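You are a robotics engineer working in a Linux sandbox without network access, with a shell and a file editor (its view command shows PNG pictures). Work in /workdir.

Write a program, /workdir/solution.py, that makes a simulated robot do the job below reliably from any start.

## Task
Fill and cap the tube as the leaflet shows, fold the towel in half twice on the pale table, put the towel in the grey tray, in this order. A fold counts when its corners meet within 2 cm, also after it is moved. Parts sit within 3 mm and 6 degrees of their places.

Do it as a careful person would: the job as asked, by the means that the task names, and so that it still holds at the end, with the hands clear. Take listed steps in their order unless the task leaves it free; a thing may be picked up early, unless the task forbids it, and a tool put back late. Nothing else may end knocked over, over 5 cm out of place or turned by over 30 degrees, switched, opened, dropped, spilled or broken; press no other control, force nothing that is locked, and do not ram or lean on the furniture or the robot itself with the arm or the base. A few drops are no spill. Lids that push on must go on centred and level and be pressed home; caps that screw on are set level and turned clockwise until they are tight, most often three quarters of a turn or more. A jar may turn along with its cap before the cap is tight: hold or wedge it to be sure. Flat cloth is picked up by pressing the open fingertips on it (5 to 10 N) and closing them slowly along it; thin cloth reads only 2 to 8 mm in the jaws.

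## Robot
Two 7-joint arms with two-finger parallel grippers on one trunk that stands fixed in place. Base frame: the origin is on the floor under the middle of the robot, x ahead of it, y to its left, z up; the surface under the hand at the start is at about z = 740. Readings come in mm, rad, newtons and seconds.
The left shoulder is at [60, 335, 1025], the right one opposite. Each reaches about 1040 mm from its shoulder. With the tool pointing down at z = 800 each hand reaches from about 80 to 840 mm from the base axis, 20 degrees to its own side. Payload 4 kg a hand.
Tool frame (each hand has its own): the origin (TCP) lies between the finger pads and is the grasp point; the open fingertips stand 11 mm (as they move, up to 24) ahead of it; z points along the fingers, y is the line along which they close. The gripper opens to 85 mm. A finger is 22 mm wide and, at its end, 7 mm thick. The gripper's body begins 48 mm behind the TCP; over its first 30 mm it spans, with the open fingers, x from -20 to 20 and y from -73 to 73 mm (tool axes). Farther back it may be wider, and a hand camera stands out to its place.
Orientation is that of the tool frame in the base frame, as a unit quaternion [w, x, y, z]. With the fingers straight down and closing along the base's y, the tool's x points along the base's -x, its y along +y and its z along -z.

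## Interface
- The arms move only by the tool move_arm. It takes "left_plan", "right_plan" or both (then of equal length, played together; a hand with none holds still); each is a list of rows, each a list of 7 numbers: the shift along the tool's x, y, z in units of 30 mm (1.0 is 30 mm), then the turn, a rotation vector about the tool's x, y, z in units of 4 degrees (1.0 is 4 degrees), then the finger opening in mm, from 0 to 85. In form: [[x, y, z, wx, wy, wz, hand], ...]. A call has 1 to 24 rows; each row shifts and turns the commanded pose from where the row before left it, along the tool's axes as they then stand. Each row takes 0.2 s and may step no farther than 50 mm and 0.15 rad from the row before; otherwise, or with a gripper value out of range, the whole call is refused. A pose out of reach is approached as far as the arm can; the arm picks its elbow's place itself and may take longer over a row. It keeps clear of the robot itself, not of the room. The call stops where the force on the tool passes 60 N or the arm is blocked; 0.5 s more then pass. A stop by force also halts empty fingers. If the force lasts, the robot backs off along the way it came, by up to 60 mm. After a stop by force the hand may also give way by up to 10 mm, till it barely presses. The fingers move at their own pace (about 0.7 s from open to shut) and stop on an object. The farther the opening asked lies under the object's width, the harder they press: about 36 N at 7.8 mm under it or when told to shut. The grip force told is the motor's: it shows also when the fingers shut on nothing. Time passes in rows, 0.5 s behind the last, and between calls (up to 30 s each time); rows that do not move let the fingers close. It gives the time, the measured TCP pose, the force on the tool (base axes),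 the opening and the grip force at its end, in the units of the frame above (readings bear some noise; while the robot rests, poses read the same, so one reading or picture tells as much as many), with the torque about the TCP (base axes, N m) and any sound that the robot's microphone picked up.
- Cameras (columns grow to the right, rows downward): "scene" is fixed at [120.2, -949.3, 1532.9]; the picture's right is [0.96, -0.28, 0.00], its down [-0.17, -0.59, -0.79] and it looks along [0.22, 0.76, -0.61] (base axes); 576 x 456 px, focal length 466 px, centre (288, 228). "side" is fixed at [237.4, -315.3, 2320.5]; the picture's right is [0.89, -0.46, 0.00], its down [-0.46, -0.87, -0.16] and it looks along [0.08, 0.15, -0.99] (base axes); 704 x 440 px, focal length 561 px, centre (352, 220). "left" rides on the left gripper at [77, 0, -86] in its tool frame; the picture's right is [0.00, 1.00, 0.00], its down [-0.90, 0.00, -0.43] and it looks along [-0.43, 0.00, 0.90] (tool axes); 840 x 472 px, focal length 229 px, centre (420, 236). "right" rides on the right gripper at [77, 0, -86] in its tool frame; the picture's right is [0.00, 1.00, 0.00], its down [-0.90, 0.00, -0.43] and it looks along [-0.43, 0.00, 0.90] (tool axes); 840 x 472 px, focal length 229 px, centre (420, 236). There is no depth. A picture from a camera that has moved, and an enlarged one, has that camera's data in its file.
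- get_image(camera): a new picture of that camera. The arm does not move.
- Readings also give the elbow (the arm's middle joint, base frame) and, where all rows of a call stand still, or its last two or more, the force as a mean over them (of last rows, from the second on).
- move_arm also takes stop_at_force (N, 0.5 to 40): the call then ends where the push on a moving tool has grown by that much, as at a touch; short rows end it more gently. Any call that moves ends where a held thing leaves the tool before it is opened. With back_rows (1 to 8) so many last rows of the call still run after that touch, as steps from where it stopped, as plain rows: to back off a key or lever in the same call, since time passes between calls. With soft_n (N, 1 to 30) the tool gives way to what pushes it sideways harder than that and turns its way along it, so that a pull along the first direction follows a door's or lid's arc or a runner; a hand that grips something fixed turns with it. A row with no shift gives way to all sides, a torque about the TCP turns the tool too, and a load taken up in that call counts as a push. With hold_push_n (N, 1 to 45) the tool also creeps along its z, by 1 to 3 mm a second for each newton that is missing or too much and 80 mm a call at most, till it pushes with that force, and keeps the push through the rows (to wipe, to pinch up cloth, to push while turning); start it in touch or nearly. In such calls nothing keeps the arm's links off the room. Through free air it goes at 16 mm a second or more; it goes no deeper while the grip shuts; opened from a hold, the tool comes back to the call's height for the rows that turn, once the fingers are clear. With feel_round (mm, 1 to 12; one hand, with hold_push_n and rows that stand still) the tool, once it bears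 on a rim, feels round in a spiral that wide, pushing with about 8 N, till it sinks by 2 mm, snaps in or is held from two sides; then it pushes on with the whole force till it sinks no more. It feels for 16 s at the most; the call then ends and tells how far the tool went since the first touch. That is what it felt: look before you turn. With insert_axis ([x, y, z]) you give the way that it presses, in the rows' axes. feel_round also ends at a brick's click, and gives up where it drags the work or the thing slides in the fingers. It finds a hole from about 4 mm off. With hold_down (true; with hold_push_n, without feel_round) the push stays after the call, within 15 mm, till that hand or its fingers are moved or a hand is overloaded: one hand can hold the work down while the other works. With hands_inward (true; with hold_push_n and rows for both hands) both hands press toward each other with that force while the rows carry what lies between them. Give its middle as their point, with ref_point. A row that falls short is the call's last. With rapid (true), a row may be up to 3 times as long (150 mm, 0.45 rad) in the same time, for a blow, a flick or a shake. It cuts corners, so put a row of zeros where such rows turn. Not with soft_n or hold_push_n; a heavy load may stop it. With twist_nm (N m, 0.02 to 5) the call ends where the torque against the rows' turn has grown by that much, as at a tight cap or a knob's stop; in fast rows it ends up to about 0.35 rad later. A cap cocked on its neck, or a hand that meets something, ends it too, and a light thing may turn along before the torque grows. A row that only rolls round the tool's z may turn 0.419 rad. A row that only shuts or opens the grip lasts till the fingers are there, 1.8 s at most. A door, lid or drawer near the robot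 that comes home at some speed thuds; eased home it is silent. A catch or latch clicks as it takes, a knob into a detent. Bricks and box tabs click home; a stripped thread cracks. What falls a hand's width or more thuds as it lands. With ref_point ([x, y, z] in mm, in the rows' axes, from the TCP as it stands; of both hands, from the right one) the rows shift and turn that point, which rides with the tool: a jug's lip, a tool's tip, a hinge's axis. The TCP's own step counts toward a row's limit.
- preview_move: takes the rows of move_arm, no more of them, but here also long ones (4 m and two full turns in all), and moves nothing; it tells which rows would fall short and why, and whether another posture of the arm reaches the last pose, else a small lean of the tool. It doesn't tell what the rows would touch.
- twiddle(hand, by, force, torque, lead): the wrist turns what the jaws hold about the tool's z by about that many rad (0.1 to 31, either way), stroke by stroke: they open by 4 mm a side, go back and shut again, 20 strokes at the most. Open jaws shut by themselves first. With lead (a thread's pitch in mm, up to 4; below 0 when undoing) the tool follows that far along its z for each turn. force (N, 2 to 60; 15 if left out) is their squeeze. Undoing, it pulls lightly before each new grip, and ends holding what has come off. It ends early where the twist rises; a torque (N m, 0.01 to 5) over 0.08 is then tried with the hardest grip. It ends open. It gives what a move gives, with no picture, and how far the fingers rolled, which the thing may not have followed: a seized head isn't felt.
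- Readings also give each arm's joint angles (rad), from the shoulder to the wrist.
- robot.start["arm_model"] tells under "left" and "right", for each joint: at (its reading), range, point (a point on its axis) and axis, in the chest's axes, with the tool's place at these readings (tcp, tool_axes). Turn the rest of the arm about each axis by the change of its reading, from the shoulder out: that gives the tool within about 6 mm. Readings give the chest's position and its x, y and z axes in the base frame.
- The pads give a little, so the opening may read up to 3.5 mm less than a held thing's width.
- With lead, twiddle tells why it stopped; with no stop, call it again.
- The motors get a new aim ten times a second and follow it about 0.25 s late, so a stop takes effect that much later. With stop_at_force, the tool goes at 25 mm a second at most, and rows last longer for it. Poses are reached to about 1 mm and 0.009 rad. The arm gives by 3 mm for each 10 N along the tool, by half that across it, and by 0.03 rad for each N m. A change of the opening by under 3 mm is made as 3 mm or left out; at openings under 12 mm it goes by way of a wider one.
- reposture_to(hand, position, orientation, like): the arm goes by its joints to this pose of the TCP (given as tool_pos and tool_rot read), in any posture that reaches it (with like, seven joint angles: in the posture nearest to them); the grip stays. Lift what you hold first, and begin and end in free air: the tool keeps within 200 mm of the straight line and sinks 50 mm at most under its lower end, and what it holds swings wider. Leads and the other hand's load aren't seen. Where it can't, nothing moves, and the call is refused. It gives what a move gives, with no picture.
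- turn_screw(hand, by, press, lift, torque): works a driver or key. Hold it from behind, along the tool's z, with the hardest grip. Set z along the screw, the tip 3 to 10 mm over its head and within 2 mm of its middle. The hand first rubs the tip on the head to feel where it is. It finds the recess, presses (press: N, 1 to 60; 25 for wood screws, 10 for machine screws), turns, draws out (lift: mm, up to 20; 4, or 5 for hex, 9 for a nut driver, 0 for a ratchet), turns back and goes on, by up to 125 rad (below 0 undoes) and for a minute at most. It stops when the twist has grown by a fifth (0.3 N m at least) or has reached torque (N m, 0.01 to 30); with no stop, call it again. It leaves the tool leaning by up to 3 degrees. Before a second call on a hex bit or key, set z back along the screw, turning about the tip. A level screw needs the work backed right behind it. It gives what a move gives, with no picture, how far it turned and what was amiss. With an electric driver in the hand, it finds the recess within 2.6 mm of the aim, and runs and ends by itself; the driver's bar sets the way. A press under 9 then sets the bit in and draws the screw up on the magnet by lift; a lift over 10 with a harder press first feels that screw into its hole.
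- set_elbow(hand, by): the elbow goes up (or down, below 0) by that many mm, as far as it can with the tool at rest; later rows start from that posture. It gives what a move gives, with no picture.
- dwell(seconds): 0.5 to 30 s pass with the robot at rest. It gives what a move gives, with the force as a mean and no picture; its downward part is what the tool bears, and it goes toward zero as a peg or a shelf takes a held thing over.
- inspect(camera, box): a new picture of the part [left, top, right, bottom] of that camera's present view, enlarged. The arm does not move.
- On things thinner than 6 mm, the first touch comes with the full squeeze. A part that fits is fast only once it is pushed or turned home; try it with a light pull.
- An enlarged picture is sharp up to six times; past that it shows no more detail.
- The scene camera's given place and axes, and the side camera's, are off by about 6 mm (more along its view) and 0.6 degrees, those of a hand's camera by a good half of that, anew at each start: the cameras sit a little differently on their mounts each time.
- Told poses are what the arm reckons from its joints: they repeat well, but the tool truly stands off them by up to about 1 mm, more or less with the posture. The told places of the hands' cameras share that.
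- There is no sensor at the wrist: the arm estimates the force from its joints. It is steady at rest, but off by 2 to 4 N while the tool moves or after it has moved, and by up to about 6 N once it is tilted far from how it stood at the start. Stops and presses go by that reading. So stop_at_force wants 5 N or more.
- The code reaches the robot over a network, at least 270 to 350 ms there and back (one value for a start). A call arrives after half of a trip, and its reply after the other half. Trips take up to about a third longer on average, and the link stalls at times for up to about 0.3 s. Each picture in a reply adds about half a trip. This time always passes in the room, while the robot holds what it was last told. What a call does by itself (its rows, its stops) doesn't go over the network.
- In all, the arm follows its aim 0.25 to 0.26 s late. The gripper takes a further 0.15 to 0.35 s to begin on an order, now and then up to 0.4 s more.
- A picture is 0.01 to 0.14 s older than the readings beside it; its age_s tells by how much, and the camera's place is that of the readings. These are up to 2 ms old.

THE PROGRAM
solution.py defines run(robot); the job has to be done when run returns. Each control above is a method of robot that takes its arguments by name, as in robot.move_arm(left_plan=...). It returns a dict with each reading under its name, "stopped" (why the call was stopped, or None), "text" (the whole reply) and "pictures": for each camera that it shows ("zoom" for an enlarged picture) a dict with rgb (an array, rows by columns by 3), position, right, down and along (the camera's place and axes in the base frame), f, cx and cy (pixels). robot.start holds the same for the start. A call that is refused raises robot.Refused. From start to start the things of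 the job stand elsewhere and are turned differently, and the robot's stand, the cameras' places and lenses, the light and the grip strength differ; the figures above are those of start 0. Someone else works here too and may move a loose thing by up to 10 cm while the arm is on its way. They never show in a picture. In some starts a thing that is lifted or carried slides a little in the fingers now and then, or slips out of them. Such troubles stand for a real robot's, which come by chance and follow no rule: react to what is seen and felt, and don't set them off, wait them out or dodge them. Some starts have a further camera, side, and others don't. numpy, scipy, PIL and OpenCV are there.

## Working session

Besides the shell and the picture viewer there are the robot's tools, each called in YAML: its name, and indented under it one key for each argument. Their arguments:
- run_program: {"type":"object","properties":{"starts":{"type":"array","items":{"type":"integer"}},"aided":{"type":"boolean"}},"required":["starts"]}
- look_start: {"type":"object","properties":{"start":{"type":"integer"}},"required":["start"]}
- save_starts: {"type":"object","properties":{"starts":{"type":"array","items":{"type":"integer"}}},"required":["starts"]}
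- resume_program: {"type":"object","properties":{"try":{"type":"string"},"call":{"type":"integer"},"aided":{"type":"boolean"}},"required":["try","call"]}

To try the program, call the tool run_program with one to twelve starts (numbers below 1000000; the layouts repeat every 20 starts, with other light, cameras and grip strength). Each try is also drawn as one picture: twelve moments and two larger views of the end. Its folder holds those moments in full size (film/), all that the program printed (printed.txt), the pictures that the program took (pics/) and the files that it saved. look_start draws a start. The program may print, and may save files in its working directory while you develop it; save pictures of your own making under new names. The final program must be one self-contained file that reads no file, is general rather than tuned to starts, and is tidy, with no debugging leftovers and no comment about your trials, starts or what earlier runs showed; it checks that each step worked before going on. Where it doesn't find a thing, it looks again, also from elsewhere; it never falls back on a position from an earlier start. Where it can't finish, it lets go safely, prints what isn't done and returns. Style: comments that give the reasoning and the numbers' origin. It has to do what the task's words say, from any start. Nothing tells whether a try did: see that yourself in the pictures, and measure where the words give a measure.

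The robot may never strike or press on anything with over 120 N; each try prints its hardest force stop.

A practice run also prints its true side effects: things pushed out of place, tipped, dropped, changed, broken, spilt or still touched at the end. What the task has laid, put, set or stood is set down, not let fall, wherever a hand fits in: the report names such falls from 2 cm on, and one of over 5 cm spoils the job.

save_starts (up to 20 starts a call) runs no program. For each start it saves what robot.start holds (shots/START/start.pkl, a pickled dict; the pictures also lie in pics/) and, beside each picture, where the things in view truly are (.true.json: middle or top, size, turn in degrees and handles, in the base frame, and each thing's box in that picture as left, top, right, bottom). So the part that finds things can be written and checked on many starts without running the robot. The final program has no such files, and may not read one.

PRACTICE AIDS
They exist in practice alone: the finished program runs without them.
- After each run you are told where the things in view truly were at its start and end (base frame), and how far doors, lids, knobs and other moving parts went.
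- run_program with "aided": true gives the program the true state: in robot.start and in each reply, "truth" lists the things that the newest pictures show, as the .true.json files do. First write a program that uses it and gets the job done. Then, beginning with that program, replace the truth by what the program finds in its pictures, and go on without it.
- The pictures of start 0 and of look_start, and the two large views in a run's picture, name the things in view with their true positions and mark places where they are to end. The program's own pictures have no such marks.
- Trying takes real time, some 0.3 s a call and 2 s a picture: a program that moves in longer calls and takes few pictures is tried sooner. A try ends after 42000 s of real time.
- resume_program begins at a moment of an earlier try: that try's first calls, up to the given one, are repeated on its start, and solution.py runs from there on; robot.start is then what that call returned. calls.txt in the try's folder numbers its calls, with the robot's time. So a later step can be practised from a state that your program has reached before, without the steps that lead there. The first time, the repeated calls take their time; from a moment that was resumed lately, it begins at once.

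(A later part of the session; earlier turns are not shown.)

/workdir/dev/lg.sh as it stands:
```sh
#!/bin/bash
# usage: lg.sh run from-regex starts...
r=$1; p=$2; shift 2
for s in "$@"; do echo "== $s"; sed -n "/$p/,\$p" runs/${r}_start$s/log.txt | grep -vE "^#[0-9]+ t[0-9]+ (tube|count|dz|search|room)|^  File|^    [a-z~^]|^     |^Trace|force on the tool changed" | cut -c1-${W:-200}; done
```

run_program:
  starts: [0,2,4,7,8,12]
  aided: true

```text
start 0: the program ran to its end; ended at 271 s after 103 calls; force stops 0; side effects: none; picture: runs/017_start0/film.png
truly, at the start (base frame, mm): clear tube middle [503.0, 201.0, 837.0], turned -99.0 degrees; practice shuttle middle [294.0, 255.0, 790.0], turned 95.0 degrees; practice shuttle middle [372.0, 285.0, 790.0], turned -165.0 degrees; practice shuttle middle [462.0, 306.0, 790.0], turned -138.0 degrees; practice shuttle middle [403.0, 163.0, 790.0], turned 95.0 degrees; pull cap middle [299.0, 153.0, 761.0], turned 95.0 degrees; towel middle [338.0, -124.0, 761.0], its own corners [[247.0, -118.0, 743.0], [323.0, -68.0, 743.0], [306.0, -39.0, 774.0], [440.0, -260.0, 754.0]], 25% lying open; pale table top [615.0, -125.0, 740.0], turned -90.0 degrees; grey tray top [419.0, -487.0, 744.0], turned 91.0 degrees; shuttle board middle [398.0, 213.0, 746.0], turned -85.0 degrees; tube leaflet middle [743.0, -179.0, 873.0], turned -89.0 degrees
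truly, at the end (base frame, mm): clear tube middle [503.0, 201.0, 837.0], turned -99.0 degrees; practice shuttle middle [294.0, 255.0, 790.0], turned 95.0 degrees; practice shuttle middle [372.0, 285.0, 790.0], turned -165.0 degrees; practice shuttle middle [462.0, 306.0, 790.0], turned -138.0 degrees; practice shuttle middle [403.0, 163.0, 790.0], turned 95.0 degrees; pull cap middle [299.0, 153.0, 761.0], turned 95.0 degrees; towel middle [409.0, -14.0, 747.0], its own corners [[538.0, 88.0, 755.0], [268.0, 44.0, 754.0], [271.0, 27.0, 743.0], [548.0, 41.0, 743.0]], 46% lying open; pale table top [615.0, -125.0, 740.0], turned -90.0 degrees; grey tray top [419.0, -487.0, 744.0], turned 91.0 degrees; shuttle board middle [398.0, 213.0, 746.0], turned -85.0 degrees; tube leaflet middle [743.0, -179.0, 873.0], turned -89.0 degrees; grey tray middle [419.0, -487.0, 755.0], turned -89.0 degrees
EXC Amiss('no straight edge with two corners shows')

start 2: the program ran to its end; ended at 278 s after 93 calls; force stops 0; side effects: none; picture: runs/017_start2/film.png
truly, at the start (base frame, mm): clear tube middle [493.0, 159.0, 837.0], turned -95.0 degrees; practice shuttle middle [299.0, 277.0, 790.0], turned 85.0 degrees; practice shuttle middle [392.0, 299.0, 790.0], turned 143.0 degrees; practice shuttle middle [498.0, 261.0, 790.0], turned 85.0 degrees; practice shuttle middle [390.0, 167.0, 790.0], turned 85.0 degrees; pull cap middle [293.0, 115.0, 759.0], turned -92.0 degrees; towel middle [391.0, -144.0, 762.0], its own corners [[302.0, -143.0, 743.0], [372.0, -91.0, 744.0], [358.0, -55.0, 769.0], [507.0, -269.0, 758.0]], 26% lying open; pale table top [615.0, -125.0, 740.0], turned -90.0 degrees; grey tray top [400.0, -482.0, 744.0], turned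 91.0 degrees; shuttle board middle [394.0, 217.0, 746.0], turned -95.0 degrees; grey tray middle [400.0, -482.0, 755.0], turned -89.0 degrees
truly, at the end (base frame, mm): clear tube middle [493.0, 159.0, 837.0], turned -95.0 degrees; practice shuttle middle [299.0, 277.0, 790.0], turned 85.0 degrees; practice shuttle middle [392.0, 299.0, 790.0], turned 143.0 degrees; practice shuttle middle [498.0, 261.0, 790.0], turned 85.0 degrees; practice shuttle middle [390.0, 167.0, 790.0], turned 85.0 degrees; pull cap middle [293.0, 115.0, 759.0], turned -92.0 degrees; towel middle [356.0, -192.0, 752.0], its own corners [[321.0, -211.0, 755.0], [289.0, -24.0, 770.0], [473.0, -257.0, 755.0], [476.0, -287.0, 743.0]], 42% lying open; pale table top [615.0, -125.0, 740.0], turned -90.0 degrees; grey tray top [400.0, -482.0, 744.0], turned 91.0 degrees; shuttle board middle [394.0, 217.0, 746.0], turned -95.0 degrees; tube leaflet middle [751.0, -83.0, 873.0], turned -108.0 degrees
EXC Amiss('a pose was out of reach')

start 4: the program ran to its end; ended at 296 s after 101 calls; force stops 0; side effects: none; picture: runs/017_start4/film.png
truly, at the start (base frame, mm): clear tube middle [510.0, 173.0, 837.0], turned -162.0 degrees; practice shuttle middle [295.0, 333.0, 787.0], turned 179.0 degrees; practice shuttle middle [404.0, 297.0, 790.0], turned 107.0 degrees; practice shuttle middle [497.0, 322.0, 790.0], turned -8.0 degrees; practice shuttle middle [425.0, 112.0, 787.0], turned -83.0 degrees; pull cap middle [321.0, 158.0, 761.0], turned -168.0 degrees; towel middle [412.0, -179.0, 761.0], its own corners [[317.0, -177.0, 743.0], [386.0, -122.0, 743.0], [408.0, -80.0, 747.0], [518.0, -307.0, 750.0]], 29% lying open; pale table top [615.0, -125.0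, 740.0], turned -90.0 degrees; grey tray top [403.0, -485.0, 744.0], turned 100.0 degrees; shuttle board middle [416.0, 229.0, 746.0], turned -86.0 degrees
truly, at the end (base frame, mm): clear tube middle [510.0, 173.0, 837.0], turned -162.0 degrees; practice shuttle middle [295.0, 333.0, 787.0], turned 179.0 degrees; practice shuttle middle [404.0, 297.0, 790.0], turned 107.0 degrees; practice shuttle middle [497.0, 322.0, 790.0], turned -8.0 degrees; practice shuttle middle [425.0, 112.0, 787.0], turned -83.0 degrees; pull cap middle [321.0, 158.0, 761.0], turned -168.0 degrees; towel middle [345.0, -173.0, 753.0], its own corners [[399.0, -6.0, 749.0], [372.0, 37.0, 743.0], [479.0, -307.0, 743.0], [404.0, -297.0, 747.0]], 42% lying open; pale table top [615.0, -125.0, 740.0], turned -90.0 degrees; grey tray top [405.0, -491.0, 744.0], turned 101.0 degrees; tube leaflet middle [799.0, 8.0, 873.0], turned -77.0 degrees; shuttle board middle [416.0, 229.0, 746.0], turned -86.0 degrees
EXC Amiss('no straight edge with two corners shows')

start 7: the program ran to its end; ended at 269 s after 88 calls; force stops 0; side effects: court towel is still touched; picture: runs/017_start7/film.png
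truly, at the start (base frame, mm): clear tube middle [546.0, 216.0, 837.0], turned -94.0 degrees; practice shuttle middle [338.0, 304.0, 790.0], turned 64.0 degrees; practice shuttle middle [450.0, 326.0, 790.0], turned 86.0 degrees; practice shuttle middle [567.0, 379.0, 787.0], turned -90.0 degrees; practice shuttle middle [443.0, 224.0, 790.0], turned 86.0 degrees; pull cap middle [340.0, 172.0, 760.0], turned 28.0 degrees; towel middle [477.0, -116.0, 760.0], its own corners [[382.0, -133.0, 743.0], [436.0, -62.0, 743.0], [434.0, -35.0, 759.0], [619.0, -211.0, 752.0]], 27% lying open; pale table top [665.0, -75.0, 740.0], turned -90.0 degrees; grey tray top [473.0, -445.0, 744.0], turned 91.0 degrees; shuttle board middle [446.0, 274.0, 746.0], turned -94.0 degrees
truly, at the end (base frame, mm): clear tube middle [546.0, 216.0, 837.0], turned -94.0 degrees; practice shuttle middle [338.0, 304.0, 790.0], turned 64.0 degrees; practice shuttle middle [450.0, 326.0, 790.0], turned 86.0 degrees; practice shuttle middle [567.0, 379.0, 787.0], turned -90.0 degrees; practice shuttle middle [443.0, 224.0, 790.0], turned 86.0 degrees; pull cap middle [340.0, 172.0, 760.0], turned 28.0 degrees; towel middle [408.0, -289.0, 811.0], its own corners [[480.0, -133.0, 743.0], [418.0, -120.0, 743.0], [326.0, -317.0, 807.0], [363.0, -396.0, 1006.0]], 28% lying open; pale table top [665.0, -75.0, 740.0], turned -90.0 degrees; grey tray top [473.0, -445.0, 744.0], turned 91.0 degrees; grey tray middle [473.0, -445.0, 755.0], turned -89.0 degrees; shuttle board middle [446.0, 274.0, 746.0], turned -94.0 degrees
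EXC Amiss('no corner lay open at the end of the tail')

start 8: the program ran to its end; ended at 293 s after 100 calls; force stops 0; side effects: none; picture: runs/017_start8/film.png
truly, at the start (base frame, mm): clear tube middle [563.0, 223.0, 837.0], turned -89.0 degrees; practice shuttle middle [357.0, 321.0, 790.0], turned 91.0 degrees; practice shuttle middle [457.0, 323.0, 790.0], turned 91.0 degrees; practice shuttle middle [556.0, 364.0, 790.0], turned 9.0 degrees; practice shuttle middle [464.0, 182.0, 790.0], turned 164.0 degrees; pull cap middle [355.0, 219.0, 761.0], turned 91.0 degrees; towel middle [429.0, -22.0, 761.0], its own corners [[334.0, -24.0, 743.0], [400.0, 33.0, 744.0], [399.0, 66.0, 747.0], [550.0, -137.0, 758.0]], 27% lying open; pale table top [665.0, -75.0, 740.0], turned -90.0 degrees; grey tray top [424.0, -439.0, 744.0], turned 94.0 degrees; shuttle board middle [458.0, 271.0, 746.0], turned -89.0 degrees; tube leaflet middle [774.0, -102.0, 873.0], turned -103.0 degrees
truly, at the end (base frame, mm): clear tube middle [563.0, 223.0, 837.0], turned -89.0 degrees; practice shuttle middle [357.0, 321.0, 790.0], turned 91.0 degrees; practice shuttle middle [457.0, 323.0, 790.0], turned 91.0 degrees; practice shuttle middle [556.0, 364.0, 790.0], turned 9.0 degrees; practice shuttle middle [464.0, 182.0, 790.0], turned 164.0 degrees; pull cap middle [355.0, 219.0, 761.0], turned 91.0 degrees; towel middle [357.0, -129.0, 753.0], its own corners [[474.0, -59.0, 746.0], [236.0, 60.0, 747.0], [516.0, -143.0, 755.0], [458.0, -234.0, 743.0]], 42% lying open; pale table top [665.0, -75.0, 740.0], turned -90.0 degrees; grey tray top [424.0, -439.0, 744.0], turned 94.0 degrees; shuttle board middle [458.0, 271.0, 746.0], turned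 -89.0 degrees; tube leaflet middle [774.0, -102.0, 873.0], turned -103.0 degrees
EXC Amiss('no straight edge with two corners shows')

start 12: the program ran to its end; ended at 225 s after 84 calls; force stops 0; side effects: none; picture: runs/017_start12/film.png
truly, at the start (base frame, mm): clear tube middle [497.0, 153.0, 837.0], turned -76.0 degrees; practice shuttle middle [300.0, 273.0, 790.0], turned 90.0 degrees; practice shuttle middle [400.0, 274.0, 790.0], turned 90.0 degrees; practice shuttle middle [488.0, 336.0, 787.0], turned -53.0 degrees; practice shuttle middle [401.0, 172.0, 790.0], turned 90.0 degrees; pull cap middle [304.0, 153.0, 761.0], turned 102.0 degrees; towel middle [332.0, -116.0, 761.0], its own corners [[241.0, -95.0, 743.0], [325.0, -60.0, 744.0], [322.0, -26.0, 777.0], [414.0, -272.0, 755.0]], 27% lying open; pale table top [615.0, -125.0, 740.0], turned -90.0 degrees; grey tray top [390.0, -526.0, 744.0], turned 88.0 degrees; shuttle board middle [400.0, 222.0, 746.0], turned -90.0 degrees; tube leaflet middle [731.0, -89.0, 873.0], turned -98.0 degrees
truly, at the end (base frame, mm): clear tube middle [497.0, 153.0, 837.0], turned -76.0 degrees; practice shuttle middle [300.0, 273.0, 790.0], turned 90.0 degrees; practice shuttle middle [400.0, 274.0, 790.0], turned 90.0 degrees; practice shuttle middle [488.0, 336.0, 787.0], turned -53.0 degrees; practice shuttle middle [401.0, 172.0, 790.0], turned 90.0 degrees; pull cap middle [304.0, 153.0, 761.0], turned 102.0 degrees; towel middle [331.0, -141.0, 756.0], its own corners [[249.0, -25.0, 765.0], [244.0, -15.0, 752.0], [398.0, -188.0, 746.0], [438.0, -244.0, 743.0]], 30% lying open; pale table top [615.0, -125.0, 740.0], turned -90.0 degrees; grey tray top [390.0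, -533.0, 744.0], turned 88.0 degrees; tube leaflet middle [731.0, -89.0, 873.0], turned -98.0 degrees; shuttle board middle [400.0, 222.0, 746.0], turned -90.0 degrees
EXC Amiss('no straight edge with two corners shows')
```

```bash
cd /workdir; W=190 dev/lg.sh 017 '@tail' 0 | grep -vE "@lifted|@hang |right hand out|left hand out"; for s in 2 4 7 8 12; do W=170 dev/lg.sh 017 '@tail' $s | grep -E "==|@tail|@long|@flat|@freed|pinched|Amiss|SHORT"; done
```

```text
== 0
#35 t84 @tail -250 <382,-150 a72 r65/8> | 291,-186,0 421,-164,0 404,-321,72 381,-392,282
#42 t107 @tail -70 <330,-50 a68 r121/137> | 437,-199,0 341,-41,8 360,-435,49 390,-416,284
#48 t128 @tail -160 <416,-47 a87 r82/173 C> | 424,-245,2 415,-46,0 326,-432,49 371,-408,282
#54 t148 @tail -250 <464,-113 a47 r75/328> | 318,-184,0 472,-168,0 382,-350,54 379,-391,282
#61 t172 @tail -70 <346,-65 a88 r100/92 C> | 482,-202,2 345,-65,8 353,-433,49 391,-416,286
#67 t193 @tail -160 <432,-51 a89 r125/168 C> | 427,-218,0 431,-49,2 333,-422,46 373,-409,284
#69 t198 @opened right | 426,-217,0 431,-49,2 357,-422,4 386,-559,4 | r 385,-505,63 w50.4
#70 t200 @freed | 426,-217,0 431,-49,2 357,-422,4 386,-559,4
#74 t211 @pinched left right | 429,-216,0 420,-57,0 357,-422,4 384,-558,4 | l 426,-72,-1 w4.0 r 477,-198,0 w4.4
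#77 t218 @long 138.4 | 510,44,192 496,43,437 569,-129,185 437,-119,59
#79 t223 @flat | 497,57,2 267,43,8 531,-86,18 443,-126,0
#80 t225 @opened left right | 497,57,2 261,29,42 531,-86,20 443,-126,0 | l 271,27,8 w40.0 r 272,-113,9 w40.0
#83 t231 @edge <226,-57 a82 r168/95 C> <301,-120 a198 r8/130> <276,-154 a21 r184/8> <539,-222 a64 r110/142> <523,-44 a167 r8/198> <494,54 a89 r299/107 C> <217,33 a90 r96/296 C> | 497,57,2 22
#85 t233 @corner left <222,37 a90 r163/167 C> | 497,57,2 222,38,9 531,-86,19 443,-126,0
#86 t233 @corner right <495,55 a89 r260/117 C> | 497,57,2 222,38,9 531,-86,19 443,-126,0
#88 t240 @pinched left right | 499,43,5 222,24,0 537,-84,14 443,-125,0 | l 239,24,0 w4.4 r 482,41,1 w4.0
#91 t247 @hanging | 552,53,451 276,56,447 272,47,26 546,65,23 | l 293,66,445 w4.0 r 534,40,440 w4.0
#93 t252 @turning | 553,-189,203 278,-189,196 270,38,0 548,51,0
#94 t255 @halfway | 554,-24,132 276,-22,126 270,38,0 548,51,0
#95 t255 @landed left <267,75 a84 r112/201 C> | 554,-24,132 276,-22,126 270,38,0 548,51,0
#96 t255 @landed right <539,88 a88 r176/167 C> | 554,-24,132 276,-22,126 270,38,0 548,51,0
#97 t260 @down [267.4  75. ] [539.3  88.1] | 543,65,12 267,51,5 270,39,-2 550,52,-2 | l 284,51,6 w4.0 r 526,64,7 w4.0
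#98 t263 @opened left right | 537,77,19 267,38,9 271,23,-1 550,40,-1 | l 284,51,8 w40.0 r 526,64,9 w40.0
#99 t265 @folded | 538,88,12 268,44,11 271,27,0 548,41,0
#103 t270 @edge <271,-124 a90 r209/167 C> <551,-106 a89 r82/286 C> <544,-36 a170 r8/79> <531,79 a78 r138/108 C> <398,71 a81 r99/137 C> <313,74 a119 r68/151> <253,69 a78 r86/68 C> | 538,88,12
<run_path>.Amiss: no straight edge with two corners shows
== 2
#34 t83 @tail -70 <324,-108 a67 r84/184> | 429,-261,3 323,-100,0 373,-355,53 383,-453,283
#40 t103 @tail -160 <499,-156 a70 r8/8> | 323,-266,0 502,-159,0 398,-512,51 375,-447,283
#46 t124 @tail -250 <500,-191 a89 r69/98 C> | 297,-213,0 434,-183,3 311,-386,64 377,-437,286
#53 t148 @tail -70 <288,-137 a64 r79/75> | 474,-231,2 331,-115,8 367,-461,36 384,-449,284
#59 t169 @tail -160 <387,-83 a69 r83/115> | 432,-301,0 388,-80,0 365,-466,34 379,-446,285
#65 t190 @tail -250 <436,-149 a153 r8/61> | 285,-192,0 431,-147,4 278,-482,51 381,-445,285
#72 t214 @tail -70 <281,-129 a57 r104/123> | 476,-216,1 296,-98,22 373,-454,29 380,-441,285
#78 t235 @tail -160 <430,-68 a74 r71/171 C> | 418,-295,0 431,-73,0 336,-468,34 386,-443,286
#81 t242 @freed | 419,-295,0 424,-76,0 336,-461,4 421,-557,15
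#85 t254 @pinched left right | 433,-291,-1 413,-84,0 337,-454,4 415,-555,14 | l 414,-91,0 w4.0 r 456,-272,7 w6.4
#88 t261 @long 186.6 | 506,-212,394 493,-8,437 519,-182,238 461,-278,84
#90 t267 @flat | 297,-211,19 262,-7,8 472,-257,13 475,-286,0
#93 t277 @SHORT None | 321,-211,12 289,-24,27 473,-257,12 476,-287,0 | l 296,-14,159 w40.0 r 437,-72,163 w40.4
<run_path>.Amiss: a pose was out of reach
== 4
#35 t81 @tail -70 <433,-132 a60 r59/8> | 286,-174,0 464,-145,5 387,-462,59 400,-455,261
#41 t101 @tail -160 <448,-139 a56 r59/113> | 399,-139,12 470,-149,1 381,-467,63 359,-443,261
#47 t122 @tail -250 <309,-124 a83 r655/187 C> | 484,-172,2 323,-195,0 442,-348,71 371,-405,263
#54 t145 @tail -70 <416,-86 a85 r141/79 C> | 303,-219,0 415,-86,10 415,-456,51 398,-455,261
#60 t168 @tail -160 <383,-140 a36 r67/73> | 381,-134,24 485,-194,5 359,-444,55 357,-442,263
#66 t191 @tail -250 <327,-137 a73 r8/112> | 488,-182,2 364,-221,0 405,-359,62 369,-404,263
#73 t214 @tail -70 <406,-72 a89 r110/91 C> | 310,-227,0 406,-71,8 433,-447,52 398,-456,263
#79 t234 @tail -160 <472,-150 a108 r113/79 C> | 460,-154,20 493,-185,3 357,-448,59 361,-443,263
#85 t255 @tail -250 <306,-134 a83 r681/152 C> | 449,-164,4 381,-211,0 403,-360,61 370,-404,263
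#88 t261 @freed | 448,-164,6 381,-211,0 456,-391,39 398,-584,12
#92 t275 @pinched left right | 432,-161,8 370,-211,0 462,-392,40 370,-562,7 | l 316,-151,4 w7.3 r 298,-370,7 w5.2
#95 t282 @long 220.5 | 521,-5,321 462,18,337 543,-275,182 502,-289,229
#97 t288 @flat | 385,-2,6 355,39,0 478,-307,4 400,-298,12
<run_path>.Amiss: no straight edge with two corners shows
== 7
#36 t89 @tail -250 <311,-92 a83 r101/64 C> | 447,-200,0 310,-95,2 459,-348,63 376,-367,264
#43 t113 @tail -70 <438,-101 a74 r64/8> | 278,-154,0 484,-160,1 390,-408,47 395,-413,264
#49 t134 @tail -160 <383,-111 a116 r80/91> | 467,-127,0 424,-119,0 332,-338,61 363,-397,263
#55 t154 @tail -250 <363,-88 a115 r68/101> | 426,-227,0 304,-117,2 461,-336,65 375,-365,262
#62 t178 @tail -70 <485,-99 a75 r79/64 C> | 286,-188,0 484,-101,20 408,-405,49 393,-411,262
#68 t199 @tail -160 <474,-139 a89 r95/92 C> | 477,-137,0 413,-125,0 323,-331,63 361,-397,264
#74 t220 @tail -250 <355,-97 a118 r62/94> | 416,-231,0 303,-119,2 455,-339,63 376,-366,265
#81 t243 @tail -70 <487,-105 a74 r80/68 C> | 287,-189,0 487,-108,21 407,-411,52 394,-412,266
#87 t264 @tail -160 <478,-134 a89 r96/94 C> | 480,-133,0 418,-120,0 326,-317,64 363,-396,263
<run_path>.Amiss: no corner lay open at the end of the tail
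== 8
#34 t79 @tail -70 <439,-60 a68 r131/8> | 261,-229,0 454,-68,0 422,-305,57 389,-397,272
#40 t100 @tail -160 <465,-66 a63 r121/8> | 302,-197,0 491,-69,2 446,-308,57 373,-386,272
#46 t122 @tail -250 <307,-92 a78 r277/126 C> | 435,-189,0 339,-181,0 397,-345,40 381,-374,272
#53 t145 @tail -70 <427,-62 a40 r78/8> | 337,-128,17 463,-73,4 404,-291,42 385,-388,272
#59 t165 @tail -160 <315,-115 a88 r8/133> | 424,-115,27 440,-154,0 369,-307,42 378,-384,271
#65 t186 @tail -250 <348,-72 a90 r8/8> | 462,-147,4 297,-110,7 427,-329,40 381,-375,271
#72 t210 @tail -70 <414,-58 a107 r73/63 C> | 367,-99,5 466,-92,9 420,-373,36 388,-388,274
#78 t232 @tail -160 <312,-118 a66 r95/116> | 452,-138,18 433,-172,0 321,-326,45 377,-384,274
#84 t252 @tail -250 <325,-64 a87 r199/78 C> | 400,-218,0 325,-64,11 431,-290,59 383,-377,276
#87 t259 @freed | 400,-218,0 324,-64,10 481,-335,42 365,-540,29
#91 t273 @pinched left right | 400,-218,0 340,-75,25 531,-386,6 350,-526,22 | l 339,-78,0 w4.8 r 342,-269,5 w7.5
#94 t280 @long 191.5 | 489,-61,228 489,50,460 560,-187,190 485,-233,211
#96 t285 @flat | 471,-61,2 272,50,31 509,-136,12 457,-233,0
<run_path>.Amiss: no straight edge with two corners shows
== 12
#37 t83 @tail -70 <335,-126 a93 r400/81> | 362,-284,0 375,-145,0 363,-348,58 390,-471,270
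#43 t104 @tail -160 <473,-125 a77 r72/243 C> | 358,-272,0 412,-148,5 475,-400,59 369,-457,272
#49 t124 @tail -250 <348,-198 a106 r63/120 C> | 341,-196,0 404,-199,0 439,-495,50 379,-433,276
#56 t148 @tail -70 <374,-125 a88 r72/214 C> | 430,-318,0 373,-141,0 375,-362,47 390,-463,276
#62 t168 @tail -160 <497,-133 a90 r88/70 C> | 323,-251,0 449,-160,0 395,-506,47 370,-457,277
#68 t188 @tail -250 <350,-211 a95 r170/100 C> | 351,-213,2 388,-224,17 445,-510,51 379,-436,279
#71 t195 @freed | 348,-218,0 386,-228,19 441,-501,4 337,-626,34
#75 t205 @pinched left right | 359,-225,10 369,-235,1 438,-478,6 345,-610,4 | l 360,-235,5 w7.2 r 335,-392,5 w4.3
#78 t212 @long 159.5 | 493,-13,440 472,-14,401 485,-198,280 460,-235,213
#80 t217 @flat | 266,-12,16 239,-15,15 389,-189,9 428,-246,0
<run_path>.Amiss: no straight edge with two corners shows
```

```bash
cd /workdir && wc -l src/* && ls runs | tail -30
```

```text
  104 src/a_geom.py
  165 src/b_view.py
  225 src/c_parts.py
  120 src/d_arms.py
  492 src/e_tube.py
  109 src/f_cloth.py
  324 src/g_towel.py
   55 src/zdev.py
 1594 total
014_start0
014_start1
014_start10
014_start16
014_start18
014_start2
014_start3
014_start4
014_start5
014_start7
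014_start9
015_start0
015_start14
015_start17
015_start2
015_start4
015_start7
015_start8
016_start0
016_start14
016_start2
016_start4
016_start7
016_start8
017_start0
017_start12
017_start2
017_start4
017_start7
017_start8
```

```bash
cd /workdir && cat src/g_towel.py
```

```text
# ---------------------------------------------------------------- folding the towel

LONG, SHORT = 460.0, 280.0  # the towel's sides
LAYER = 4.0  # how much higher each layer of cloth lies
LEFT, AHEAD = np.array([0.0, 1.0]), np.array([1.0, 0.0])
INSET = 15.0  # from the side edge to the middle of a finger that pinches a corner
BITE = 35.0  # how much cloth a pinch draws up between the pads
SPRING = 23.0  # how far from the fingers the edge lies once that loop has fallen flat again
PARKED = {"left": Pose([380, 330, 1090], 40), "right": Pose([400, -450, 1080], -60)}


class Amiss(Exception):
    """The towel does not lie or hang as the next step needs it."""


def tips_at(xy, height, yaw, lean=(0, 0)):
    """The pose that has the shut fingertips, where the cloth leaves them, so high over the table."""
    pose = Pose(at(xy, TABLE + height), yaw, lean)
    return pose.but(by=-finger_reach(4) * pose.axes[:, 2])


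def nearest_yaw(yaw, near):
    return yaw + 180 * round((near - yaw) / 180)


class TowelJob:
    def __init__(self, arms, board, tube):
        self.arms, self.board, self.tube = arms, board, tube
        self.tray = self.leaflet = None
        self.far = self.left = None  # the x and y of the far left corner of the place for folding

    # -- looking

    def hover(self, hand, spot, z, yaw):
        """Takes a hand over a spot and looks."""
        here = self.arms.pose(hand)
        self.go({hand: [here.but(z=max(here.p[2], min(z, 960))), Pose(at(spot, z), yaw)]})
        self.arms.raise_elbow(hand)
        return self.arms.look(hand)

    def locate_tray(self, yaw):
        for spot in ([self.tray.centre] if self.tray else []) + [(430, -470), (430, -370), (430, -570)]:
            view = self.hover("right", spot, 1070, yaw)
            tray = find_tray(view)
            if tray and length(tray.centre - spot) > 60:
                view = self.hover("right", tray.centre, 1070, yaw)
                tray = find_tray(view)
            if tray:
                self.tray = tray
                return view
        raise Failed("the tray was not found")

    def survey(self):
        """Finds the tray, and by it how the right camera sits, then the room for folding."""
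        self.park("left")
        sightings = [(self.locate_tray(yaw), np.c_[self.tray.corners, [TRAY_RIM] * 4]) for yaw in (-20, -200, -110)]
        self.arms.mount["right"] = camera_mount(sightings)
        self.tray = find_tray(sightings[-1][0]) or self.tray
        note('mount', self.arms.mount["right"], self.tray.centre, self.tray.half, heading(self.tray.axes[0]))
        for spot in ((470, -160), (540, -130), (400, -200)):
            view = self.hover("right", spot, 1080, -90)
            self.leaflet = rising_line(view, view.blue, 530, 800, 0.04)
            if self.leaflet:
                break
        else:
            raise Failed("the leaflet behind the towel was not found")
        # The hand is 146 mm wide, and its fingers stay 23 mm inside the towel's edge.
        self.left = min(self.board.corners[:, 1].min() - 15, self.tube.foot[1] - 125, 100)
        foot, normal = self.leaflet
        self.far = min(555, *((foot @ normal - y * normal[1]) / normal[0] - 50 for y in (self.left, self.left - 280)))
        note('lane', self.far, self.left, foot, normal)

    def clearance(self, pose):
        """Between the hand, its fingers open, and the leaflet, tube, tray and board."""
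        points = pose.to_base(HAND_SHAPE)
        z = points[:, 2]
        foot, normal = self.leaflet
        return min(0.85 * ((foot - points[:, :2]) @ normal + 0.6 * (z - TABLE)).min(),  # it leans back by 31 degrees
                   np.maximum(np.linalg.norm(points[:, :2] - self.tube.foot[:2], axis=1) - Cap.RADIUS, z - 960).min() - 10,
                   np.maximum(self.tray.distance(points), z - TRAY_RIM).min(),
                   np.maximum(self.board.distance(points), z - BOARD - 4).min() + 10)

    # -- moving

    def go(self, ways, step=45.0):
        if not self.arms.move(ways, step):
            note('@SHORT', self.arms.now["stopped"])
            raise Amiss(self.arms.now["stopped"] or "a pose was out of reach")

    def park(self, hand):
        here = self.arms.pose(hand)
        self.go({hand: [here.but(z=max(here.p[2], 1040)), PARKED[hand]]})
        self.arms.raise_elbow(hand)

    def pinch(self, grips, opening, layers=1):
        """Presses the open fingertips on the cloth and closes them slowly along it."""
        touch = TABLE + finger_reach(opening) + LAYER * layers
        self.arms.opening.update({hand: opening for hand in grips})
        self.go({hand: [grip.but(z=touch + 30), grip.but(z=touch + 8), grip.but(z=touch)] for hand, grip in grips.items()}, 30)
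        steps = [*np.arange(opening, 11, -12), 0]
        for _ in range(3):  # the call may end before the fingers are shut
            self.arms.fingers(list(grips), steps, hold_push_n=6)
            widest = max(grips, key=self.arms.width)
            if self.arms.width(widest) < 13 or self.arms.now[widest + "_gripper_force"] > 15:
                break
            steps = [step for step in steps if step < self.arms.width(widest) - 3]
        note('@pinched', *grips)
        self.arms.move({hand: self.arms.pose(hand).but(by=(0, 0, 35)) for hand in grips}, 20)
        note('@lifted', *grips)
        return all(self.arms.width(hand) > 1.2 for hand in grips)

    def let_go(self, hands, opening=40):
        self.arms.fingers(hands, [opening])
        note('@opened', *hands)
        self.go({hand: self.arms.pose(hand).but(by=(0, 0, 80)) for hand in hands}, 25)

    # -- spreading

    def best_grip(self, hand, grips):
        """Of (pose, cost) pairs, the cheapest that the hand can take, or None."""
        low, high = (5, 290) if hand == "left" else (-290, -5)
        able = [(pose, cost + strain(hand, pose) + max(0, 25 - self.clearance(pose)) / 5) for pose, cost in grips
                if low <= pose.yaw <= high and self.clearance(pose) > 6 and strain(hand, pose) < 3]
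        return min(able, key=lambda pair: pair[1], default=[None])[0]

    def tip_grip(self, hand, tip, near_yaw):
        """The fingers come down on either side of a tip and gather it between them."""
        return self.best_grip(hand, [
            (Pose(at(tip.p + depth * tip.inward, TABLE + 20), yaw), abs(askew) / 10 + depth / 10 + abs(yaw - near_yaw) / 90)
            for depth in (25, 35, 45) for askew in (0, -15, 15, -30, 30)
            for yaw in heading(tip.inward) + askew + 180 * np.arange(-2, 3)])

    def take_tip(self, hand, tip, near_yaw):
        for _ in range(4):
            grip = self.tip_grip(hand, tip, near_yaw)
            if grip is None:
                break
            self.arms.opening[hand] = 70
            here = self.arms.pose(hand)
            self.go({hand: [grip.but(z=np.clip(here.p[2], 860, 1040)), grip.but(z=860)]})
            expected, tip = tip, Outline(self.arms.look(hand), CLOTH + 4).tip_near(tip.p, 40)
            if tip is None:
                break
            note('@tip', tip)
            grip = self.tip_grip(hand, tip, grip.yaw)
            if grip and length(tip.p - expected.p) < 20 and self.pinch({hand: grip}, 70):
                return
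        raise Amiss("a tip of the towel could not be taken")

    @staticmethod
    def hem_grip(tip, edge, near_yaw, run=INSET):
        """One finger stands 10 mm outside the given edge, so far from its corner, the other on the cloth."""
        point, along = tip.p + run * tip.edges[edge], tip.edges[edge]
        if run > 60:  # farther off, the edge may have curved away
            point, along = tip.sides[edge][run], unit(tip.sides[edge][run + 10] - tip.sides[edge][run - 30])
        inward = left_of(along) * (-1 if edge else 1)
        return Pose(at(point + (BITE - 22.5) * inward, TABLE + 24), nearest_yaw(heading(along), near_yaw))

    def take_corners(self, corners, layers=1):
        """corners gives each hand a tip, the edge to pinch it by and about the wrist's yaw."""
        for _ in range(3):
            grips = {hand: self.hem_grip(*corner) for hand, corner in corners.items()}
            self.arms.opening.update({hand: 45 for hand in grips})
            self.go({hand: [grip.but(z=np.clip(self.arms.pose(hand).p[2], 850, 1040)), grip.but(z=850)] for hand, grip in grips.items()})
            for hand, (tip, edge, yaw) in corners.items():
                seen = Outline(self.arms.look(hand), CLOTH + 2 * layers).tip_near(tip.p, 30)
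                note('@corner', hand, seen)
                if seen is None or abs(seen.angle - 90) > 40:
                    raise Amiss("a corner is not where it was")
                corners[hand] = seen, edge, yaw
            grips = {hand: self.hem_grip(*corner) for hand, corner in corners.items()}
            note('room', *map(self.clearance, grips.values()), *(strain(*g) for g in grips.items()))
            if min(map(self.clearance, grips.values())) < 3:
                raise Amiss("there is no room for the hand at a corner")
            if self.pinch(grips, 45, layers):
                return
            self.let_go(list(grips), 45)
        raise Amiss("a corner of the towel could not be taken")

    def lay_tail(self, yaw):
        """Hung from a corner, the towel's lowest point is the opposite one. It lands on a slope
        and is dragged a little, or else it would curl under. Returns it as it then lies."""
        x, y = self.far - 170, self.left - 50
        here = self.arms.pose("right")
        self.go({"right": [here.but(z=max(here.p[2], 950)), Pose([x, y - 60, 1290], yaw, (20, 15)), Pose([x, y, 1310], yaw, (20, 20))]}, 35)
        self.arms.fingers(["right"], [0] * 6)  # till it has stopped swinging
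        note('@hang')
        self.go({"right": [Pose([x, y - 90, 1260], yaw, (15, 12)), Pose([x, y - 430, 1020], yaw)]}, 35)
        tips = Outline(self.hover("left", (x + 10, y - 90), 1030, 170)).tips
        tail = max(tips, key=lambda tip: tip.p[1], default=None)
        note('@tail', yaw, tail)
        return tail

    def long_hem_grips(self, tail):
        """For both hands, on the tail's corner and as far along its long hem as that lies open."""
        if tail is None or not tail.clean:
            return None
        # The diagonal, along which it was dragged, is nearer to the long hem than to the short.
        edge = int(np.argmin([e[1] for e in tail.edges]))
        corner = self.hem_grip(tail, edge, 270)
        for run in range(min(tail.runs[edge] - 15, 280), 135, -10):
            grip = self.hem_grip(tail, edge, -270, run)
            if min(self.clearance(corner), self.clearance(grip)) > 6 and strain("right", grip) < 3:
                return {"left": corner, "right": grip}
        return None

    def spread(self):
        """From any heap to a short hem that lies flat and open on the left."""
        outline = Outline(self.hover("right", (self.far - 110, self.left - 200), 1060, -90), CLOTH + 7)
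        middle = outline.points.mean(axis=0)
        tips = [tip for tip in outline.tips if self.tip_grip("right", tip, -70)]
        if not tips:
            raise Amiss("no tip of the towel is free")
        self.take_tip("right", max(tips, key=lambda tip: length(tip.p - middle)), -70)
        for n, yaw in enumerate(YAWS):
            grips = self.long_hem_grips(self.lay_tail(yaw))
            if grips and n >= 4:
                break
            self.park("left")
        else:
            raise Amiss("no corner lay open at the end of the tail")
        here = self.arms.pose("right")
        self.go({"right": here.but(z=830, by=(0, -100))}, 30)
        self.let_go(["right"], 50)
        note('@freed')
        grips = self.long_hem_grips(Outline(self.arms.look("left")).tip_near(grips["left"].p, 90))
        if not grips:
            raise Amiss("the tail's corner has closed up")
        self.arms.opening.update(left=45, right=45)
        self.go({hand: [grip.but(z=960), grip.but(z=850)] for hand, grip in grips.items()})
        if not self.pinch(grips, 45):
            raise Amiss("the long hem could not be taken")
        # Nothing lay across that stretch of hem, so the short hem now hangs straight under the
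        # left hand. The rest gathers under the right one.
        span = self.span()

        def poses(x, height, lean=0):
            return [tips_at((x, self.left - 50 - side * span), height, yaw, (lean, 0)) for side, yaw in ((0, 270), (1, -270))]

        self.both([poses(self.far - 120, 250), poses(self.far - 60, 440, 20)], 35)
        self.arms.fingers(HANDS, [0] * 4)
        note('@long', span)
        if DEV: self.arms.look('scene')
        self.both([poses(self.far, 320, 15), poses(self.far - 20, 270, 10), poses(self.far - 270, 50, -15), poses(self.far - 290, 12, -15)], 30)
        note('@flat')
        self.let_go(HANDS)

    # -- folding

    def edge_poses(self, middle, out, span, height, leans=(0, 0)):
        """Both hands on an edge whose outside faces the way `out`, leaning that way by leans."""
        return [tips_at(middle + side * span / 2 * left_of(out), height, yaw, lean * out)
                for side, yaw, lean in zip((1, -1), heading(out) + np.array([90, -270]), leans)]

    def both(self, way, step=45.0):
        self.go(dict(zip(HANDS, map(list, zip(*way)))), step)

    def span(self):
        return length(np.subtract(*(self.arms.pose(hand).to_base([0, 0, finger_reach(4)]) for hand in HANDS)))

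    def lay_and_return(self, landing, out, drop, span, layers):
        """Lifts the held edge till the towel hangs free, lays half of it from the landing inward
        and brings the held edge back onto the landed one."""
        half = drop / 2
        hang, turning = ((-25, 45), (-30, 0)) if drop > SHORT else ((0, 0), (0, 0))

        def poses(back, height, leans=(0, 0)):
            return self.edge_poses(landing - back * out, out, span, height, leans)

        free = drop - BITE  # the length that hangs from the fingertips
        self.both([poses(20, free + 25, hang)], 30)
        self.arms.fingers(HANDS, [0] * 4)
        note('@hanging')
        if DEV: self.arms.look('scene')
        self.both([poses(0, free + 5, hang), poses(half + 35, free - half + 5, turning)], 25)
        note('@turning')
        reach = half - SPRING

        def arc(angle):
            a = np.radians(angle)
            return half - reach * np.sin(a) ** 1.3, LAYER * layers + (free - half) * np.cos(a) ** 1.3

        self.both([poses(*arc(a), np.multiply(turning, 1 - a / 60)) for a in (15, 30, 45)], 25)
        note('@halfway')
        ends = []
        for hand, side in zip(HANDS, (1, -1)):
            corner = landing + side * (span / 2 + INSET) * left_of(out)
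            tip = Outline(self.arms.look(hand), CLOTH + 2 * layers).tip_near(corner, 90)
            note('@landed', hand, tip)
            ends.append(tip.p if tip else corner)
        landing, out = np.mean(ends, axis=0), left_of(unit(ends[1] - ends[0]))
        self.both([poses(*arc(a), np.multiply(turning, max(0, 1 - a / 60))) for a in (60, 72, 82)] + [poses(*arc(89.99))], 15)
        note('@down', *ends)
        self.let_go(HANDS)
        note('@folded')
        if DEV:
            for hand in HANDS: self.arms.look(hand)

    def take_edge(self, out, size, layers):
        """Takes both corners of the edge that faces the way `out`."""
        outline = Outline(self.arms.look("right"), CLOTH + 2 * layers)
        note('@edge', *outline.tips)
        pairs = [(a, b) for a in outline.tips for b in outline.tips
                 if unit(a.p - b.p) @ left_of(out) > 0.85 and abs(length(a.p - b.p) - size) < 30
                 and unit(b.p - a.p) @ a.edges[1] > 0.95 and unit(a.p - b.p) @ b.edges[0] > 0.95]
        if not pairs:
            raise Amiss("no straight edge with two corners shows")
        a, b = pairs[0]
        self.take_corners({"left": (a, 1, heading(out) + 90), "right": (b, 0, heading(out) - 270)}, layers)

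    def stand_over(self, middle, out, span):
        self.both([self.edge_poses(middle, out, span, 200)])

    def fold_twice(self):
        landing = np.array([self.far - SHORT / 2, self.left])
        self.spread()
        self.stand_over(landing - 50 * LEFT, LEFT, 200)
        self.take_edge(LEFT, SHORT, 1)
        self.lay_and_return(landing, LEFT, LONG, self.span(), 1)
        landing = np.array([self.far, self.left - LONG / 4])
        self.stand_over(landing - 90 * AHEAD, AHEAD, 220)
        self.take_edge(AHEAD, LONG / 2, 2)
        self.lay_and_return(landing - 20 * AHEAD, AHEAD, SHORT, self.span(), 2)
```

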